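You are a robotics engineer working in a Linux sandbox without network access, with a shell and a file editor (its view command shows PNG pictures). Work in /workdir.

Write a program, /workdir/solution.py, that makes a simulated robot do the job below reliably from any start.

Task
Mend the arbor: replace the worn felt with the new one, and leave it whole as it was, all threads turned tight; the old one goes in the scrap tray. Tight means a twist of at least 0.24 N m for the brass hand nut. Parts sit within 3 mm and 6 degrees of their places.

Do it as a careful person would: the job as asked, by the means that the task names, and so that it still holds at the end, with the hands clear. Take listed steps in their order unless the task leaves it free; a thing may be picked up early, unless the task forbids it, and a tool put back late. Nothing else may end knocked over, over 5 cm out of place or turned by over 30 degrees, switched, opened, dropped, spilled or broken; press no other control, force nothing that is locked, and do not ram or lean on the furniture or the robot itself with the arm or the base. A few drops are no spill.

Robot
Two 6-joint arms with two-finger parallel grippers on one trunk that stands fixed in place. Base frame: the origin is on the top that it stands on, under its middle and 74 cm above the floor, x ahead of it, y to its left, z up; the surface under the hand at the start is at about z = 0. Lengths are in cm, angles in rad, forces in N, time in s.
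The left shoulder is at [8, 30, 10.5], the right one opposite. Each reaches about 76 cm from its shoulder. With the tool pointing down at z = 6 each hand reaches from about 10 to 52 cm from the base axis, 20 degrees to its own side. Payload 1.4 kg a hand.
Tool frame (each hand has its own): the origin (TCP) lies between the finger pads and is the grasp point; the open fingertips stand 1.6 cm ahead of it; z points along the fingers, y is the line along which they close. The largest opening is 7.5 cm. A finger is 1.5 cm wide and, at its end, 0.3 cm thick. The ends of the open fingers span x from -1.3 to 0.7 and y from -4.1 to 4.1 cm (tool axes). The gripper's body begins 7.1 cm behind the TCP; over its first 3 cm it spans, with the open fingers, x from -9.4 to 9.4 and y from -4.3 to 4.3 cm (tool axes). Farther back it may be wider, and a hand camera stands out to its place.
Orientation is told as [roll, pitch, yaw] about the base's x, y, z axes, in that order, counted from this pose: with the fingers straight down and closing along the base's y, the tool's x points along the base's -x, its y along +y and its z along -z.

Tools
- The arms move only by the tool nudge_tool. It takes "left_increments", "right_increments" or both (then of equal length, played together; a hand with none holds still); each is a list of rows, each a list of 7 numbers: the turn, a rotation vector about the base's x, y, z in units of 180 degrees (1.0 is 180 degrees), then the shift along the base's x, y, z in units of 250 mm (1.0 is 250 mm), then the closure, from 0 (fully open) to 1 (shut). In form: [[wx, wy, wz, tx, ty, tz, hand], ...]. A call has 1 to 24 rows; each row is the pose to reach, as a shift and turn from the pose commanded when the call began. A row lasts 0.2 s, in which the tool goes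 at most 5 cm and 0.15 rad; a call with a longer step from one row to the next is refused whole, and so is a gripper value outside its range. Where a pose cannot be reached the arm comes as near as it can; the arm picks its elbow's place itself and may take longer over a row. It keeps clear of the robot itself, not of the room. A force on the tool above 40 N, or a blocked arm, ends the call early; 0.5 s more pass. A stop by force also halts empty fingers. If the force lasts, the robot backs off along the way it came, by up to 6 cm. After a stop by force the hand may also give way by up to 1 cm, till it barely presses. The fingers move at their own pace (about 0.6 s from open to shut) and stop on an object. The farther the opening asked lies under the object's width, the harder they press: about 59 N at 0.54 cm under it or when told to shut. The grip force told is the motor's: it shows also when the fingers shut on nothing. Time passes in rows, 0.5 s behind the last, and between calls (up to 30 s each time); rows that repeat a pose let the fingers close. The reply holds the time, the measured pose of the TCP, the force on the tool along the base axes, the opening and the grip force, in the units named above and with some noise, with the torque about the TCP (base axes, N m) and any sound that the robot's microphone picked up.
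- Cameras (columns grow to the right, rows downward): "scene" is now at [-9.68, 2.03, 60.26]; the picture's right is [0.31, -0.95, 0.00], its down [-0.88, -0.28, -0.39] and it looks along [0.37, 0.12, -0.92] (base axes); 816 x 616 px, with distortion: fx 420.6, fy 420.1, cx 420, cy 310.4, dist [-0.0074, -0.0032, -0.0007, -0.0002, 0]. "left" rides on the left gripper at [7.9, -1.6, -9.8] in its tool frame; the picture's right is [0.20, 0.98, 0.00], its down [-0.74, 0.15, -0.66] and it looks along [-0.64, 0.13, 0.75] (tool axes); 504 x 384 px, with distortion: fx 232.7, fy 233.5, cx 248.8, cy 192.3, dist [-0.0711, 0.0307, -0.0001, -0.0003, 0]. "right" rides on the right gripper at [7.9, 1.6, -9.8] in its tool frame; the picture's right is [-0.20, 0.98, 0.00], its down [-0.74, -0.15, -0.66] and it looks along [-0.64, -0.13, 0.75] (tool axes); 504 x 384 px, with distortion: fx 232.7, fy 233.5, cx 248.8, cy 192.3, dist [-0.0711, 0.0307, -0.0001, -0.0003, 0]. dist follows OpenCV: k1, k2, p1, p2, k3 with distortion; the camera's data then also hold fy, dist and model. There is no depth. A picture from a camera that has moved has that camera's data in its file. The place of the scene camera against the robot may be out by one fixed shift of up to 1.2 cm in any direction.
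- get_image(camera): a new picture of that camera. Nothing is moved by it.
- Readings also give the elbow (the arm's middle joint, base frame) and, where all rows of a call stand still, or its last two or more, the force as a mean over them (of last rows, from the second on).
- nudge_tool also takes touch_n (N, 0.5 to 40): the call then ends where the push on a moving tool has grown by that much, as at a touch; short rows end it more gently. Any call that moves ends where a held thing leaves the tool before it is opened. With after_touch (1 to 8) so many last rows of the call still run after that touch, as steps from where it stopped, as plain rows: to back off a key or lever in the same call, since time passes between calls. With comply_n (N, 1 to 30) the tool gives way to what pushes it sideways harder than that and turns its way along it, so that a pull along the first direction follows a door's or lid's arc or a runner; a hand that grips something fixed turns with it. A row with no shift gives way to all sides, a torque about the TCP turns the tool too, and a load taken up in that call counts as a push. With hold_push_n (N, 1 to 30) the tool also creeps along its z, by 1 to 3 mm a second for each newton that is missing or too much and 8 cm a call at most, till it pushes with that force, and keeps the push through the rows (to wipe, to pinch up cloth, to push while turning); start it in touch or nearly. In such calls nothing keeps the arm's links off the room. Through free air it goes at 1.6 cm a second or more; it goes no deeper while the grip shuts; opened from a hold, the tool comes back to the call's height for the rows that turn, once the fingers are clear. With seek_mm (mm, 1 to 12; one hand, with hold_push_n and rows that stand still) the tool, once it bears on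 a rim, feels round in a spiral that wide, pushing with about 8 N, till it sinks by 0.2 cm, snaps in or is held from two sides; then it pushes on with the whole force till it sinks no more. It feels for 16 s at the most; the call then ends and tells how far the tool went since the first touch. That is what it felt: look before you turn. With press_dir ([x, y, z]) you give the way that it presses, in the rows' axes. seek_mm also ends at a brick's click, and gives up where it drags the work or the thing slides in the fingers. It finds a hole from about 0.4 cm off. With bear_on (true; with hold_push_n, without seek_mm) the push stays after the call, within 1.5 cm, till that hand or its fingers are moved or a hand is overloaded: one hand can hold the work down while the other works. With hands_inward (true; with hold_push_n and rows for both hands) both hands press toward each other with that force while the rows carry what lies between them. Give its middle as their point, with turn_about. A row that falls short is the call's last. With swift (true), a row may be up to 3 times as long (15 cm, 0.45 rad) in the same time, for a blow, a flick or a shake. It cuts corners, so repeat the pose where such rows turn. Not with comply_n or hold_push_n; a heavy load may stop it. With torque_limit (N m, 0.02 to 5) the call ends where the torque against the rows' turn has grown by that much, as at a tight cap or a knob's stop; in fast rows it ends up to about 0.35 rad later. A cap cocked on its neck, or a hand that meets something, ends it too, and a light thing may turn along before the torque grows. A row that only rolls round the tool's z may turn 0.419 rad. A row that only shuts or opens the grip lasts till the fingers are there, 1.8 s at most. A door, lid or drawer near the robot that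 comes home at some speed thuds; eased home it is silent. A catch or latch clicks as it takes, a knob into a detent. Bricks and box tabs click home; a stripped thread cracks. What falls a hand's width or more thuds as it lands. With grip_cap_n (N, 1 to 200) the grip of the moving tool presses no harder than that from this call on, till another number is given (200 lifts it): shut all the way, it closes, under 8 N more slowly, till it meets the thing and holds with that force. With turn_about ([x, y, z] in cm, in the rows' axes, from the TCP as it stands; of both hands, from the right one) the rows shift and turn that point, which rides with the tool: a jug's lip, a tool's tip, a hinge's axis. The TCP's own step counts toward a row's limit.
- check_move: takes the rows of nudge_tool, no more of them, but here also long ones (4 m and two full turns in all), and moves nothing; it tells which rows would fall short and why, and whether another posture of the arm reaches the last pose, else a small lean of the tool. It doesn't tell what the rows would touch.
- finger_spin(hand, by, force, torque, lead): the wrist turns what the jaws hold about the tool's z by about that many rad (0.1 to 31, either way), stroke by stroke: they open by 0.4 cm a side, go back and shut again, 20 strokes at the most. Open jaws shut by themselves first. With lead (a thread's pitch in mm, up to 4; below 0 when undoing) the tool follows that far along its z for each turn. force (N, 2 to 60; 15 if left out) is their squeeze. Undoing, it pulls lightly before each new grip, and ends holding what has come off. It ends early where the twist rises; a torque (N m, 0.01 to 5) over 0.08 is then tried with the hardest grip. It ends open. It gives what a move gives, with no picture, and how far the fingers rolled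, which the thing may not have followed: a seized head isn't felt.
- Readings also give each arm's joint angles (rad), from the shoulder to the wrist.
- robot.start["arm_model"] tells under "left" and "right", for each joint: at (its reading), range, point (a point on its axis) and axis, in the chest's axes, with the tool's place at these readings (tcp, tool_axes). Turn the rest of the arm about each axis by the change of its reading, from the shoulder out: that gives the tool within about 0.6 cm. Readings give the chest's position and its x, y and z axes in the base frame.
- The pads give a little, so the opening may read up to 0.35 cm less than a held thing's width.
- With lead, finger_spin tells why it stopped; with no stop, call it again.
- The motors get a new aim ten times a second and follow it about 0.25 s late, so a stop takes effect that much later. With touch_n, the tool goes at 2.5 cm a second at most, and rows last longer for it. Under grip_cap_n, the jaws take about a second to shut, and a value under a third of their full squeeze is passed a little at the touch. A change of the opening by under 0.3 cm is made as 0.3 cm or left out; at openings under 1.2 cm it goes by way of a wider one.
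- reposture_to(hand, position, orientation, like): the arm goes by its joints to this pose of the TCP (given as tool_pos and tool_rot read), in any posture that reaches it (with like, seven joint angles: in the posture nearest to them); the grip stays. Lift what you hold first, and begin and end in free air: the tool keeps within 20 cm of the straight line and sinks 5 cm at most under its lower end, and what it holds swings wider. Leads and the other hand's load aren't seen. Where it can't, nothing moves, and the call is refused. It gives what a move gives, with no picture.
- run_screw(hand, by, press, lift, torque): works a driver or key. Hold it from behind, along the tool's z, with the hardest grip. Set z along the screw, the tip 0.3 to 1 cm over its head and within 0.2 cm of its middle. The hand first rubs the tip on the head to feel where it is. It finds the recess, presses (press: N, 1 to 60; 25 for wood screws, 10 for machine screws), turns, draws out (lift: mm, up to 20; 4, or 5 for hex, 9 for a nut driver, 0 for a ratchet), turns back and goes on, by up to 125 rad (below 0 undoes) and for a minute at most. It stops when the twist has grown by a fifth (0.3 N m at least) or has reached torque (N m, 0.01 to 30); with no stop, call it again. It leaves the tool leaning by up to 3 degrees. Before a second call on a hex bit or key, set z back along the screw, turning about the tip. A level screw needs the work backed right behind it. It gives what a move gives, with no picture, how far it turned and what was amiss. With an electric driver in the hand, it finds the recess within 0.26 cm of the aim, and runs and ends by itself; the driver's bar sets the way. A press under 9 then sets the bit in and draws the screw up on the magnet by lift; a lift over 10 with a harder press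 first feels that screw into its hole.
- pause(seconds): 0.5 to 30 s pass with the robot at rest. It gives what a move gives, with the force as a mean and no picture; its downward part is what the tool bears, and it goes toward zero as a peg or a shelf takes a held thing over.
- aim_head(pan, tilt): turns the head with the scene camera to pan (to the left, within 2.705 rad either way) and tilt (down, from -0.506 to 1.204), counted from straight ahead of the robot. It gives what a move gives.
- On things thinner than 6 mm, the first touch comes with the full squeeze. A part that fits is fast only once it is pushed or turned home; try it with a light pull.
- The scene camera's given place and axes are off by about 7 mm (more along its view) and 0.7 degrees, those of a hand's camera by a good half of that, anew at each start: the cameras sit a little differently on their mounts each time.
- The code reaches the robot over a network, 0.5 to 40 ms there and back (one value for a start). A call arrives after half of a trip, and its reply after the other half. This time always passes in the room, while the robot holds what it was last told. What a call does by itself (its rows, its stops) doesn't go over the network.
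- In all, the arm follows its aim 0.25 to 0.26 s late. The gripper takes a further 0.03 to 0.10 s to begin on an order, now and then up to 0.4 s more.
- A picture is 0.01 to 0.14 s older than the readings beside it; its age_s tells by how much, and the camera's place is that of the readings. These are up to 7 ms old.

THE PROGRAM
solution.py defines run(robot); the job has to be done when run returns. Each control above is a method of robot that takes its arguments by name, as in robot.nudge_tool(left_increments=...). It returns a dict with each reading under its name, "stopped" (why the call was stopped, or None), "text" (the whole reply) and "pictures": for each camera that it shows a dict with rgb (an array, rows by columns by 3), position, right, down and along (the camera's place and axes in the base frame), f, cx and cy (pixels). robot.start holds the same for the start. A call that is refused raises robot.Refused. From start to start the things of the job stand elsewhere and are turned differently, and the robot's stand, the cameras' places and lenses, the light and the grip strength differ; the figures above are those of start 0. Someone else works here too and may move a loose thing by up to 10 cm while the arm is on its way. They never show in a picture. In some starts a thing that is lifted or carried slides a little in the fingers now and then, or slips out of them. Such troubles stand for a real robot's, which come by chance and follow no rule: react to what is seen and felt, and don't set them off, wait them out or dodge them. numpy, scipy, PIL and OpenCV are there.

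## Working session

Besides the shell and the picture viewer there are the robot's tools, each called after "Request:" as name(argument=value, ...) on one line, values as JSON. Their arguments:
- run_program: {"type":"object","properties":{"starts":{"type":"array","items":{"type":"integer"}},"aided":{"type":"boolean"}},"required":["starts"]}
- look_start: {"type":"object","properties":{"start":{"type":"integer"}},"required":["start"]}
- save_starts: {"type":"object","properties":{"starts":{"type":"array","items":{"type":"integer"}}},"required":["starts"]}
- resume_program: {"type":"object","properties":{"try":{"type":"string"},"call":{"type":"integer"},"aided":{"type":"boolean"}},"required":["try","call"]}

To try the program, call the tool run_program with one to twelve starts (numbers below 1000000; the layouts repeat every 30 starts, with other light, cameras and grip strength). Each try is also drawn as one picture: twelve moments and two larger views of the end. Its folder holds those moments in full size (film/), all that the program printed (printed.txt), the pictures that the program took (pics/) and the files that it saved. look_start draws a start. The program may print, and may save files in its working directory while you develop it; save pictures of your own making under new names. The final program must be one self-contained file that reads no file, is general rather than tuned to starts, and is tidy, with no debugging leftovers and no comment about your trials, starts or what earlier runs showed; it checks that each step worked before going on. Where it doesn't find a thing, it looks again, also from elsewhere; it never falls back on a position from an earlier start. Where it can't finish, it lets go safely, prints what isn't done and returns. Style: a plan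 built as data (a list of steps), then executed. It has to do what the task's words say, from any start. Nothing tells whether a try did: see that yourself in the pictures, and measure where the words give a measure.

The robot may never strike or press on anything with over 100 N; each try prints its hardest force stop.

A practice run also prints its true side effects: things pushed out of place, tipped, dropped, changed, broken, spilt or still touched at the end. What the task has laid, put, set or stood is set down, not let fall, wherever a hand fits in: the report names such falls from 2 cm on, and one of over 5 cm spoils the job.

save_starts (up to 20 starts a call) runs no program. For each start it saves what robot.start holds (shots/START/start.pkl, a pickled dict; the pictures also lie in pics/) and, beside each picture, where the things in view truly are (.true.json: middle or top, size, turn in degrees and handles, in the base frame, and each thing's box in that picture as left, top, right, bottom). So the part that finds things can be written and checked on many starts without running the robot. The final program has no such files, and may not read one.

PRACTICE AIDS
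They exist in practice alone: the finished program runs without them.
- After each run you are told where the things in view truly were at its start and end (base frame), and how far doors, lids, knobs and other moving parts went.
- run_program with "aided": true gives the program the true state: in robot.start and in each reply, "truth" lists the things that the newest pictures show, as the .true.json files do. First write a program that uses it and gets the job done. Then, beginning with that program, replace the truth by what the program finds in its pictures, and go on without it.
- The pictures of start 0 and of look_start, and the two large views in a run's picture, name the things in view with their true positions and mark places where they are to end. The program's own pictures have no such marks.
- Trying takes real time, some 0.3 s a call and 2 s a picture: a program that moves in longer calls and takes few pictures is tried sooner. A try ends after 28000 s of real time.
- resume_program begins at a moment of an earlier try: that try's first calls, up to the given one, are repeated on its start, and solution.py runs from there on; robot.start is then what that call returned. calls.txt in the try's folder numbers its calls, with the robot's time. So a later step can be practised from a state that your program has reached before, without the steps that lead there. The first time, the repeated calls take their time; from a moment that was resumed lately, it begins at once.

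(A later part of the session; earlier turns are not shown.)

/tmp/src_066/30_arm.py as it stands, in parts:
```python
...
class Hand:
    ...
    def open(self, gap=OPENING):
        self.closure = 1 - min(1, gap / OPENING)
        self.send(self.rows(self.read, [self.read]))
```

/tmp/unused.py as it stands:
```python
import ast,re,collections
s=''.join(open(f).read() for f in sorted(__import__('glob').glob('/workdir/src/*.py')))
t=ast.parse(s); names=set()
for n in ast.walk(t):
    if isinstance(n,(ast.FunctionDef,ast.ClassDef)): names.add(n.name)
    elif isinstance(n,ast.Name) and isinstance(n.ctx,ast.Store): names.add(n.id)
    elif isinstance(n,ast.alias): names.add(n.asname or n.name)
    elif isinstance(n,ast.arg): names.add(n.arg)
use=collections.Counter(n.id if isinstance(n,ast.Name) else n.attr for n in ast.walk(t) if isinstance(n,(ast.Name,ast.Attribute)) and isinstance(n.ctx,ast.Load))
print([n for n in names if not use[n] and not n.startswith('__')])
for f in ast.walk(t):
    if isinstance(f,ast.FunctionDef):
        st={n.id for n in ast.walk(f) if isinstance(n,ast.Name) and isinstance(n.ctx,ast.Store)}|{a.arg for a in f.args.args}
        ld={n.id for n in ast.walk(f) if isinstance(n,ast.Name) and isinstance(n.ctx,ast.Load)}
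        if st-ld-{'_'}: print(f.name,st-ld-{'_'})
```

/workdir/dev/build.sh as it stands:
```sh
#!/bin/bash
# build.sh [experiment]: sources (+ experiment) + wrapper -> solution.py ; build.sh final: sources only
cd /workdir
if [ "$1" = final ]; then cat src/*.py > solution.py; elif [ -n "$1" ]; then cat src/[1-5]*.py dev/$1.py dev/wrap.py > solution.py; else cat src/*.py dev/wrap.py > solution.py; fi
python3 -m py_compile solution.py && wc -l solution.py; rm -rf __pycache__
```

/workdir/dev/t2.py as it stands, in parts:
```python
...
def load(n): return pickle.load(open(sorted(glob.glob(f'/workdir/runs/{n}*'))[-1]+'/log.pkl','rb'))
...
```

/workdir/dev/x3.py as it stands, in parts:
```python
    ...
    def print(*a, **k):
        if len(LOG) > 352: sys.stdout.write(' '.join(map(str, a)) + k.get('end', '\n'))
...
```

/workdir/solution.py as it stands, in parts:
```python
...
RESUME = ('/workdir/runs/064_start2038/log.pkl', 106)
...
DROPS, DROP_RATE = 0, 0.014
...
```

Request:
resume_program(try="064_start2038", call=107, aided=true)

```text
start 2038: the program ran to its end; ended at 746 s after 313 calls; force stops 0; side effects: none; picture: runs/069_start2038/film.png
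truly, at the start (base frame, cm): new felt middle [16.2, 18.3, 1.3], turned -88.0 degrees; steel flange middle [19.0, 7.0, 11.5], turned -90.0 degrees; brass hand nut middle [19.0, 7.0, 12.9], turned -90.0 degrees; worn felt middle [19.0, 7.0, 9.7], turned -90.0 degrees; tray top [15.0, -10.0, 0.4], turned -90.0 degrees; dial gauge middle [23.0, 50.0, 6.2], turned -90.0 degrees; leaflet middle [38.0, 2.9, 13.3], turned -89.0 degrees; gauge holder middle [23.0, 50.0, 2.4], turned -90.0 degrees; scrap tray middle [15.0, -10.0, 1.5], turned -90.0 degrees; black clamp knob middle [9.0, 45.0, 1.1], turned 90.0 degrees; leaflet middle [41.9, 68.0, 13.3], turned -90.0 degrees; blue gauge arm middle [10.4, 53.0, 1.2], turned -86.0 degrees; granite gauge stand middle [18.0, 68.0, 9.1], turned -90.0 degrees
truly, at the end (base frame, cm): new felt middle [19.0, 7.0, 9.6], turned 179.0 degrees; steel flange middle [19.0, 7.0, 11.4], turned -148.0 degrees; brass hand nut middle [19.0, 7.0, 12.9], turned -18.0 degrees; worn felt middle [15.0, -9.8, 1.7], turned -107.0 degrees; tray top [15.0, -10.0, 0.4], turned -90.0 degrees; leaflet middle [38.0, 2.9, 13.3], turned -89.0 degrees; dial gauge middle [23.0, 50.0, 6.2], turned -90.0 degrees; gauge holder middle [23.0, 50.0, 2.4], turned -90.0 degrees; scrap tray middle [15.0, -10.0, 1.5], turned -90.0 degrees; blue gauge arm middle [10.4, 53.0, 1.2], turned -86.0 degrees
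unscrew the nut and lay it aside: the part slipped out of the fingers
unscrew the nut and lay it aside: the brass hand nut lies askew in the fingers
unscrew the nut and lay it aside: the brass hand nut lies slanted in the fingers
unscrew the nut and lay it aside: the brass hand nut lies slanted in the fingers
The arbor is mended.
calls 420 real 499 cpu 45 troubles ['TROUBLE in come_above the part slipped out of the fingers []', 'TROUBLE in check_grasp the brass hand nut lies askew in the fingers [(0.34, 135), (0.42, 1']
```

```bash
cd /workdir && cat dev/tight.py; for r in 068 069 064_start2036 064_start2034 064_start2035; do timeout 60 python3 dev/tight.py $r 2>&1 | cut -c1-220 | tail -8; done
```

```text
import sys,re,glob
for d in sys.argv[1:]:
    for f in sorted(glob.glob(f'/workdir/runs/{d}*/trace.txt')):
        L=open(f).read().split('\n')
        try: i=next(k for k,l in enumerate(L) if l.lstrip().startswith('twist_nut'))
        except StopIteration: continue
        print('==',f.split('/')[-2]); cur=[]; fz=[]; ys=[]; head=''
        def flush():
            if cur: print('  ',head,'Fz%.0f'%(sum(fz)/len(fz)),'d%.2f'%(ys[-1]-ys[0]),' '.join(cur if len(cur)<13 else cur[:4]+['..']+cur[-7:]))
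        for k,l in enumerate(L[i:],i):
            if 'twist_nut' in l and '=' not in l or 'UNDO' in l: 
                flush(); cur=[]; fz=[]; ys=[]; head=' '.join(l.split()[-3:-1])+':'
            m=re.search(r'yaw(\S+) F \[\S+ \S+ (\S+)\] Mz (\S+) gap (\S+)',l)
            if m and 'turn_nut' in L[k-1]: cur.append('%d'%round(abs(100*float(m.group(3))))); fz.append(float(m.group(2))); ys.append(float(m.group(1)))
        flush()
== 068_start2041
   0.65 0.90: Fz6 d-0.04 3 21 38 48 53 64 73
   -0.42 -1.20: Fz-10 d0.07 0 11 17 28 36 34 55
   0.60 0.00: Fz1 d-0.07 2 10 14 32 37 48 56 65
== 069_start2038
   0.65 0.90: Fz5 d-0.02 13 32 41 53 67
   -0.42 -1.20: Fz-10 d0.05 8 6 21 21 35 43
   0.60 0.00: Fz0 d-0.03 13 26 39 55 63
   -0.42 -1.20: Fz-8 d0.35 5 11 3 7 .. 9 2 6 12 4 11 5
   0.60 0.00: Fz2 d1.72 5 8 13 6 .. 32 67 14 7 11 10 1
   0.65 0.90: Fz5 d-0.70 10 10 12 12 .. 8 13 12 12 10 8 11
   -0.42 -1.20: Fz-10 d0.04 5 11 16 24 46
   0.60 0.00: Fz4 d0.54 12 25 40 66 14 4 3 6 9
   0.65 0.90: Fz7 d-0.03 12 22 40 55 58 68
   -0.42 -1.20: Fz-7 d0.06 8 3 18 14 33 32 48
   0.60 0.00: Fz2 d-0.07 0 8 17 23 36 58 53 69
== 064_start2034
   0.65 0.90: Fz6 d-0.02 13 26 38 54 65 89
   -0.42 -1.20: Fz-10 d0.10 16 15 20 20 14 29 41 54
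   0.60 0.00: Fz2 d-0.02 14 25 41 51 62
== 064_start2035
   0.65 0.90: Fz7 d-0.02 17 28 47 60 62 85
   -0.42 -1.20: Fz-8 d0.08 14 24 17 22 42 40 42 58
   0.60 0.00: Fz0 d-0.05 3 22 25 40 46 53 70
```

```bash
cd /workdir && grep -n "THREAD_PITCH =" src/*.py; cat > /tmp/ny.py <<'E'
import pickle,sys,glob
for r in sys.argv[1:]:
    f=sorted(glob.glob(f'/workdir/runs/{r}*/log.pkl'))[0]; L=pickle.load(open(f,'rb')); out=[]
    for n,(name,kw,rep) in enumerate(L):
        if name=='get_image':
            t={x['name']:x for x in rep.get('truth',[])}
            if 'brass hand nut' in t and n>len(L)-135:
                x=t['brass hand nut']; e='%.1f/%d'%(x['centre'][2],x['yaw'])
                if not out or out[-1].split(':')[1]!=e: out.append('%d:%s'%(n,e))
    print(r,' '.join(out))
E
timeout 200 python3 /tmp/ny.py 068 069 064_start2034 064_start2035 064_start2036 064_start2043
```

```text
src/10_geometry.py:42:THREAD_PITCH = 0.175
068 271:14.7/-49 273:14.0/-46 279:13.9/133 285:13.8/-48 291:13.7/132 297:13.6/-49 302:13.6/131 308:13.5/-49 313:13.4/132 319:13.3/-47 325:13.2/132 333:13.1/-47 341:13.0/133 349:13.0/-47 357:12.9/133 363:12.9/88
069 286:1.0/81 292:6.5/82 294:16.3/134 296:14.6/134 298:14.7/134 300:14.0/135 306:13.9/-48 312:13.8/131 318:13.7/-49 323:13.6/131 329:13.6/-51 334:13.5/128 340:13.4/-55 346:13.3/123 352:13.2/-60 360:13.1/115 368:13.0/-72 376:12.9/103 383:12.9/-18
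064_start2034 226:15.9/-53 228:14.8/-54 230:14.7/-54 232:14.0/-52 238:13.9/127 244:13.8/-55 250:13.7/123 255:13.6/-60 261:13.6/117 267:13.5/-67 273:13.4/107 278:13.3/-76 284:13.2/101 292:13.1/-77 302:13.0/102 312:12.9/-78 321:12.9/160
064_start2035 245:14.7/-45 247:14.8/-46 249:14.0/-45 255:13.9/132 261:13.8/-49 267:13.7/131 273:13.6/-49 279:13.6/131 285:13.5/-49 291:13.4/131 297:13.3/-49 303:13.2/131 311:13.1/-48 319:13.0/131 327:12.9/-48 334:12.9/-169
064_start2036 493:12.9/-143 528:12.9/32 534:13.0/-144 542:12.9/37 550:12.9/-139 557:12.9/123
064_start2043 334:1.0/-133 340:6.4/-133 342:15.9/-73 344:14.6/-73 346:14.0/-73 352:13.9/104 358:13.8/-77 363:13.7/102 369:13.6/-79 375:13.6/100 381:13.5/-80 386:13.4/101 392:13.3/-79 398:13.2/101 406:13.1/-77 414:13.0/103 422:12.9/-78 429:12.9/162 441:12.9/161
```

```bash
cd /workdir && rm -rf /tmp/src_069 && cp -r src /tmp/src_069 && dev/build.sh final && awk 'length > 132 {print FILENAME": "FNR": "length}' solution.py; python3 /tmp/unused.py; grep -n -i "open(\|pickle\|truth\|trial\|debug\|RESUME" solution.py | grep -v "hand.open(\|def open"; sed -n 1,52p solution.py; sed -n 110,400p solution.py
```

```text
1731 solution.py
['_', 'run']
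mast_outline {'eye'}
tray_outline {'eye'}
likely_places {'score'}
"""Replace the worn felt on the polishing arbor. Lengths in cm, angles in rad, forces in N.

The head's camera finds the things on the bench; the left hand does the work, guided by its own camera, on whose
pictures the outlines of the things are laid. The steps are listed in PLAN, at the end.
"""
from collections import namedtuple
from contextlib import suppress
from copy import copy
from functools import cached_property
from itertools import product

import cv2
import numpy as np
from scipy.sparse.csgraph import dijkstra
from scipy.spatial.transform import Rotation

# ---------------------------------------------------------------- shapes

Colour = namedtuple('Colour', 'tint tolerance')  # as View.tint gives it, less the mat's
MAT = Colour((-0.1, 0., 0.), (0.6, 0.07, 0.09))
BRASS = Colour((-0.2, 0.38, -0.68), (1.1, 0.2, 0.38))
STEEL = Colour((0.3, 0.17, 0.125), (1.3, 0.09, 0.09))
SOOT = Colour((-0.95, 0.22, 0.), (0.8, 0.12, 0.12))
CREAM = Colour((0.7, 0.21, -0.01), (0.6, 0.1, 0.11))
PAPER = Colour((0.7, 0.18, 0.06), (0.45, 0.08, 0.08))
ORANGE = Colour((-0.3, 0.93, -0.85), (1.2, 0.38, 0.8))
BLUE = Colour((-0.2, -0.04, 0.21), (0.6, 0.1, 0.11))

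# A part is a disc with a hole, and its pose is that of its top face. wall is the height of its outer wall, boss the radius of
# a collar under that, seat the height of its underside on the arbor, grip_depth how far down its side the fingertips go.
Part = namedtuple('Part', 'name colour radius height wall boss hole seat grip_depth soft')
NUT = Part('brass hand nut', BRASS, 1.825, 1.9, 1.38, 1.16, 0.63, 12.0, 1.45, False)
FLANGE = Part('steel flange', STEEL, 2.135, 1.1, 1.03, 0, 0.625, 10.9, 0.85, False)
WORN_FELT = Part('worn felt', SOOT, 2.91, 2.5, 2.44, 0, 0.64, 8.4, 1.8, True)
NEW_FELT = Part('new felt', CREAM, 2.91, 2.5, 2.44, 0, 0.64, 8.4, 1.8, True)
RIM_BEVEL, HOLE_BEVEL, KNURL = 0.07, 0.11, 0.07

PLATE = np.array([4.5, 5.5, 1.22])  # the arbor's foot: half its sides, and its height
BOLT_X, BOLT_Y, BOLT_RADIUS, BOLT_LOW, BOLT_TOP = 3.3, 4.3, 0.675, 1.39, 1.54
COLLAR_RADIUS, COLLAR_TOP = 2.25, 5.56
SPINDLE_RADIUS, SPINDLE_TOP = 0.58, 13.4
THREAD_PITCH = 0.175
TRAY = np.array([6.5, 6.0, 3.0])  # likewise
TRAY_FLOOR = 0.4
LEAFLET_HALF_WIDTH, LEAFLET_STRUT_HALF_WIDTH, LEAFLET_LENGTH, LEAFLET_LEAN = 21., 15., 29.7, 0.47
MAST = (4., 5.), (6., 5.), (10.3, 3.7), (60., 2.2)  # heights and radii of the head's mast
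SHOULDER = (15.5, 5.5), (20., 2.5)
ARM_FOOT = np.array([0, 7, 5.7]), 4.5  # with the room that the robot keeps round it

OPENING = 7.5
FINGER_REACH = 1.6  # beyond the tool's origin
FINGER_EDGE = np.array([[-4.39, 0.18, -2.66], [-0.66, -0.04, 1.36], [0.51, 0.01, 1.58],


def unit(vectors):
    return vectors / (np.linalg.norm(vectors, axis=-1, keepdims=True) + 1e-12)


def wrap(angle):
    return (angle + np.pi) % (2 * np.pi) - np.pi


def line(a, b, n):
    """Edge points, as rows of place and direction. An outline is a function that gives those seen from an eye's place."""
    a, b = np.array(a, float), np.array(b, float)
    share = (np.arange(n) + 0.5) / n
    return np.c_[a + share[:, None] * (b - a), np.tile(unit(b - a), (n, 1))]


def circle(x, y, z, radius, n):
    angle = np.linspace(0, 2 * np.pi, n, endpoint=False)
    c, s, zero = np.cos(angle), np.sin(angle), np.zeros(n)
    return np.c_[x + radius * c, y + radius * s, z + zero, -s, c, zero]


def rectangle(x, y, z, n, corner=0.):
    sides = [line([k * x, corner - y, z], [k * x, y - corner, z], n) for k in (-1, 1)]
    return np.vstack(sides + [line([corner - x, k * y, z], [x - corner, k * y, z], n) for k in (-1, 1)])


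def grid(xs, ys, step, z=0.):
    x, y = np.meshgrid(np.arange(xs[0], xs[1] + 1e-6, step), np.arange(ys[0], ys[1] + 1e-6, step))
    return np.c_[x.ravel(), y.ravel(), np.full(x.size, z)]


def flanks(low, high, radius, eye, n):
    """The two lines along which an upright cylinder ends as seen from the eye."""
    half = np.arccos(min(1, radius / np.hypot(*eye[:2])))
    ends = [radius * np.array([np.cos(a), np.sin(a)]) for a in heading(eye) + np.array([-half, half])]
    return np.vstack([line([*end, low], [*end, high], n) for end in ends])


def unhidden(edges, eye, solids):
    """The edge points that no cylinder (x, y, low, high, radius) hides."""
    point = edges[:, :3]
    ray = eye - point
    ray[:, 2] = np.where(np.abs(ray[:, 2]) < 1e-6, 1e-6, ray[:, 2])
    seen = np.ones(len(point), bool)
    for x, y, low, high, radius in solids:
        ends = np.clip((np.array([[low + 0.04], [high - 0.04]]) - point[:, 2]) / ray[:, 2], 0, 1)
        first, last = ends.min(0), ends.max(0)
        off = point[:, :2] - [x, y]
        nearest = np.clip(-(off * ray[:, :2]).sum(1) / ((ray[:, :2] ** 2).sum(1) + 1e-9), first, last)
        seen &= (last == first) | (np.linalg.norm(off + nearest[:, None] * ray[:, :2], axis=1) > radius - 0.04)
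    return edges[seen]


def middle_of(part, pose):
    return pose(-part.wall / 2 * UP)


def rims_of(part, pose, shares=(1,)):
    rims = (0, part.radius), (-part.wall, part.radius), (-part.height, part.boss or part.radius)
    return pose(np.vstack([circle(0, 0, z, share * radius, 16)[:, :3] for z, radius in rims for share in shares]))


def turned_over(part, pose):
    return pose.moved(0, np.pi * pose.R[:, 1], middle_of(part, pose))


def wall_edges(part, top, eye):
    """The edges of a part's outer wall, and the solid that this wall is."""
    low, high = top - part.wall, top - RIM_BEVEL
    rims = circle(0, 0, high, part.radius, 64), circle(0, 0, low, part.radius, 56)
    return np.vstack([*rims, flanks(low, high, part.radius, eye, int(2 * part.wall))]), (0, 0, low, high, part.radius)


def hole_edges(part, top, eye):
    """The near mouth of a part's hole, and what shows of the far one."""
    near, far = sorted((top - HOLE_BEVEL, top - part.height + HOLE_BEVEL), key=lambda z: abs(eye[2] - z))
    if abs(eye[2] - near) < 0.25 * np.hypot(*eye[:2]):
        return np.zeros((0, 6))
    mouth, end = (circle(0, 0, z, part.hole, 20) for z in (near, far))
    at_mouth = end[:, :2] + (eye[:2] - end[:, :2]) * (near - far) / (eye[2] - far)
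    return np.vstack([mouth, end[np.linalg.norm(at_mouth, axis=1) < part.hole - 0.15]])


def part_outline(part, squash=1.):
    """Outline of a loose part about the middle of its top face, squashed along its y."""
    def outline(eye):
        knurl_shows = part is NUT and unit(eye)[2] < 0.5
        edges, wall = wall_edges(part._replace(radius=part.radius - KNURL * knurl_shows), 0, eye)
        boss = 0, 0, -part.height, -part.wall, part.boss
        if part.boss:
            edges = np.vstack([edges, circle(0, 0, RIM_BEVEL - part.height, part.boss, 48)])
        return np.vstack([unhidden(edges, eye, [wall, boss]), hole_edges(part, 0, eye)]) * np.tile([1, squash, 1], 2)
    return outline


def lying_outline(part):
    """The same for a part on the bench. The flange's polished wall mirrors the mat, so only its face shows from above."""
    face = np.vstack([circle(0, 0, -RIM_BEVEL, part.radius, 56), circle(0, 0, -HOLE_BEVEL, part.hole + 0.03, 28)])
    return lambda eye: face if part is FLANGE and eye[2] > 0.4 * np.hypot(*eye[:2]) else part_outline(part)(eye)


def arbor_outline(stack, low=0., high=np.inf):
    """Outline of the arbor about the foot of its axis; stack maps its parts to the heights of their tops."""
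    stack = dict(stack)

    def outline(eye):
        x, y, z = PLATE
        edges = [circle(0, 0, COLLAR_TOP, COLLAR_RADIUS, 40), rectangle(x, y, z, 15, 0.7)]
        solids = [(0, 0, z, 3, 2.6), (0, 0, 3, COLLAR_TOP, COLLAR_RADIUS), (0, 0, COLLAR_TOP, 7.8, 1.3),
                  (0, 0, 7.8, NEW_FELT.seat, FLANGE.radius), (0, 0, NEW_FELT.seat, 13, SPINDLE_RADIUS)]
        for bolt in product((-BOLT_X, BOLT_X), (-BOLT_Y, BOLT_Y)):
            edges += [circle(*bolt, top, BOLT_RADIUS, 12) for top in (BOLT_LOW, BOLT_TOP)]
            solids.append((*bolt, z, BOLT_TOP, BOLT_RADIUS))
        for wall, solid in (wall_edges(part, top, eye) for part, top in stack.items()):
            edges.append(wall)
            solids.append(solid)
        if not stack:
            edges.append(circle(0, 0, NEW_FELT.seat, FLANGE.radius, 56))
        if NUT not in stack:
            bare = max([NEW_FELT.seat, *stack.values()])
            edges += [circle(0, 0, SPINDLE_TOP, 0.53, 16), flanks(bare, 13, SPINDLE_RADIUS, eye, 6)]
        edges = unhidden(np.vstack(edges), eye, solids)
        if NUT in stack:
            edges = np.vstack([edges, hole_edges(NUT, stack[NUT], eye)])
        return edges[(edges[:, 2] >= low) & (edges[:, 2] <= high)]
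    return outline


def mast_outline(eye):
    rim = circle(0, 0, *MAST[0], 64)
    return rim[rim[:, 0] > -3.5]


def tray_outline(eye):
    return rectangle(*TRAY, 24, 1.2)


def on_leaflet(across, up):
    """A point of the leaflet's face, from the middle of its foot; the leaflet leans back along x."""
    return [up * np.sin(LEAFLET_LEAN), across, up * np.cos(LEAFLET_LEAN)]


def leaflet_corners(margin=0.):
    half, low, high = LEAFLET_HALF_WIDTH + margin, -margin, LEAFLET_LENGTH + margin
    return np.array([on_leaflet(*corner) for corner in ((-half, low), (half, low), (half, high), (-half, high))])


def leaflet_border(margin=0., n=30):
    corners = leaflet_corners(margin)
    return np.vstack([line(a, b, n) for a, b in zip(corners, np.roll(corners, 1, 0))])


def leaflet_face():
    """Points all over the face, but for a strip at its foot against which a loose part may show."""
    points = grid((-LEAFLET_HALF_WIDTH, LEAFLET_HALF_WIDTH), (4.2, LEAFLET_LENGTH), 0.7)
    return np.array([on_leaflet(*point[:2]) for point in points])


def under_leaflet():
    """The places on the bench at which the parts printed on that strip seem to lie."""
    return grid((2.2, 10), (-LEAFLET_HALF_WIDTH, LEAFLET_HALF_WIDTH), 2.1)


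def finger_outline(gap):
    pieces = []
    for side in (-1, 1):
        corner = (FINGER_EDGE + [0, gap / 2, 0]) * [1, side, 1]
        pieces += [line(a, b, n) for a, b, n in zip(corner, corner[1:], (24, 5, 2, 12, 18))]
    return lambda eye: np.vstack(pieces)


# ---------------------------------------------------------------- seeing

Fit = namedtuple('Fit', 'pose support count')  # support is the share of the count of outline points that lie on an edge
GAMMA = 2.
USUAL_BRIGHTNESS = 80


def take_picture(robot, camera):
    """A new picture; that of a dark camera is made as bright as is usual."""
    picture = robot.get_image(camera=camera)['pictures'][camera]
    gain = max(1., USUAL_BRIGHTNESS / robot.start['pictures'][camera]['rgb'].mean())
    return {**picture, 'rgb': gain * picture['rgb'], 'gain': gain}


def camera_pose(picture):
    axes = np.array([picture['right'], picture['down'], picture['along']], float).T
    return Pose(np.array(picture['position'], float), square_up(axes))


class View:
    """A picture with the place of its camera, the tint of the mat in it, and a mask of the pixels that count."""

    def __init__(self, picture, pose=None, mat=None):
        self.picture, self.rgb, self.mat = picture, np.ascontiguousarray(picture['rgb']), mat
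        self.pose = camera_pose(picture) if pose is None else pose
        self.focal = np.array([picture['f'], picture.get('fy', picture['f'])], float)
        self.centre = np.array([picture['cx'], picture['cy']], float)
        self.dist = np.array(picture.get('dist', np.zeros(5)), float)
        self.open = np.zeros(self.rgb.shape[:2], np.uint8)
        self.open[3:-3, 3:-3] = 1

    def from_pose(self, pose):
        other = copy(self)
        other.pose = pose
        return other

    def pixel(self, points):
        local = (np.asarray(points, float) - self.pose.p) @ self.pose.R
        x, y = (np.clip(local[..., i] / np.maximum(local[..., 2], 1e-3), -2.5, 2.5) for i in (0, 1))
        k1, k2, p1, p2, k3 = self.dist
        r2 = np.minimum(x * x + y * y, 2.5)
        scale = 1 + r2 * (k1 + r2 * (k2 + r2 * k3))
        return self.centre + self.focal * np.stack([x * scale + 2 * p1 * x * y + p2 * (r2 + 2 * x * x),
                                                    y * scale + p1 * (r2 + 2 * y * y) + 2 * p2 * x * y], -1)

    @staticmethod
    def sample(image, pixels):
        pixels = pixels.astype(np.float32)
        return cv2.remap(image, pixels[..., 0], pixels[..., 1], cv2.INTER_LINEAR)

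    def shows(self, pixels):
        u, v = np.moveaxis(np.round(pixels).astype(int), -1, 0)
        return self.open[np.clip(v, 0, self.open.shape[0] - 1), np.clip(u, 0, self.open.shape[1] - 1)] > 0

    def in_field(self, points):
        local = self.pose.inverse(points)
        return points[np.abs(local[:, :2]).max(1) < 2 * local[:, 2]]

    def cover(self, points, margin=2, convex=True):
        """Leave out what the body with these corners hides."""
        corners = np.round(self.pixel(points[self.pose.inverse(points)[:, 2] > 0.5])).astype(np.int32)
        if len(corners) > 2:
            corners = cv2.convexHull(corners) if convex else corners
            cv2.fillPoly(self.open, [corners], 0)
            cv2.polylines(self.open, [corners], True, 0, 2 * margin + 1)

    @cached_property
    def tint(self):
        """Log brightness, red against green, and blue against green."""
        smooth = cv2.GaussianBlur(self.rgb.astype(np.float32), (0, 0), 0.7)
        red, green, blue = cv2.split(np.log(smooth + np.float32(4 * self.picture['gain'])))
        return np.dstack([(red + green + blue) / 3, red - green, blue - green])

    def commonest_tint(self, points):
        pixels = self.pixel(points)
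        tints = self.sample(self.tint, pixels[self.shows(pixels)][:, None])[:, 0]
        alike = np.abs(tints[::7, None, 1:] - tints[:, 1:]).max(2) < 0.03
        return np.median(tints[alike[alike.sum(1).argmax()]], 0)

    @cached_property
    def gradient(self):
        light = (self.rgb.astype(np.float32) / 255) ** GAMMA
        red, green, blue = cv2.split(cv2.GaussianBlur(light, (0, 0), 0.6))
        grey = (red + green + blue) / 3
        channels = np.dstack([grey, 1.5 * (red - green), 1.5 * (blue - (red + green) / 2)])
        level = 8 * GAMMA * (cv2.GaussianBlur(grey, (0, 0), 9) + 0.02)[..., None]
        return [cv2.Sobel(channels, cv2.CV_32F, dx, 1 - dx) / level for dx in (1, 0)]

    def edge_strength(self, pixels, normals):
        gx, gy = (self.sample(g, pixels) for g in self.gradient)
        nx, ny = normals.T[:, :, None, None].astype(np.float32)
        return np.maximum(np.linalg.norm(gx * nx + gy * ny, axis=2) - 0.7 * np.linalg.norm(gy * nx - gx * ny, axis=2), 0)

    def trace(self, outline, pose):
        """The outline's visible points, with their pixels and normals in the picture."""
        edges = outline(pose.inverse(self.pose.p))
        points = pose(edges[:, :3])
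        pixels = self.pixel(points)
        along = unit(self.pixel(points + 0.01 * edges[:, 3:] @ pose.R.T) - pixels)
        seen = self.shows(pixels)
        return points[seen], pixels[seen], np.c_[-along[:, 1], along[:, 0]][seen]

    def nearest_edges(self, pixels, normals, reach):
        """For each point: how far along its normal the likeliest edge lies, and how clear that edge is."""
        steps = np.arange(-reach, reach + 0.01, 0.5)
        across = pixels[:, None] + steps[None, :, None] * normals[:, None]
        aside = np.c_[-normals[:, 1], normals[:, 0]][:, None]
        edge = sum(self.edge_strength(across + k * aside, normals) for k in (-1, 0, 1)) / 3
        inner = edge[:, 1:-1]
        score = ((inner >= edge[:, :-2]) & (inner > edge[:, 2:])) * np.sqrt(inner) * np.exp(-1.4 * (steps[1:-1] / reach) ** 2)
        best, rows = score.argmax(1) + 1, np.arange(len(pixels))
        a, b, c = (edge[rows, best + k] for k in (-1, 0, 1))
        offset = steps[best] + 0.25 * np.clip((a - c) / np.minimum(a - 2 * b + c, -1e-9), -1, 1)
        return offset, (score.max(1) > 0) * np.clip((b - 0.012) / 0.03, 0, 1)

    def slide(self, outline, pose, radius):
        """The shift of the outline in the picture that suits the edges best, and its score."""
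        _, pixels, normals = self.trace(outline, pose)
```

```bash
cd /workdir && sed -i 's/^TRAY = np.array(\[6.5, 6.0, 3.0\])  # likewise/TRAY = np.array([6.5, 6.0, 3.0])  # half its sides, and its height/' src/10_geometry.py && dev/build.sh final && grep -c "RESUME\|DROPS" solution.py; md5sum solution.py; tail -22 solution.py
```

```text
1731 solution.py
0
f1642e833fbb31d47e4838fee9a959ae  solution.py
    """Try a step until it has worked; returns whether it has."""
    trouble = None
    for _ in range(ATTEMPTS):
        try:
            if trouble:
                job.recover(trouble, *parts)
            action(job, *parts)
            return True
        except (Trouble, ValueError, job.robot.Refused) as error:
            trouble = error
            print(f'{name}: {error}')
    return False


def run(robot):
    job = Job(robot)
    for done, step in enumerate(PLAN):
        if not carry_out(job, *step):
            job.give_up()
            print('Not done:', '; '.join(name for name, *_ in PLAN[done:]))
            return
    print('The arbor is mended.')
```

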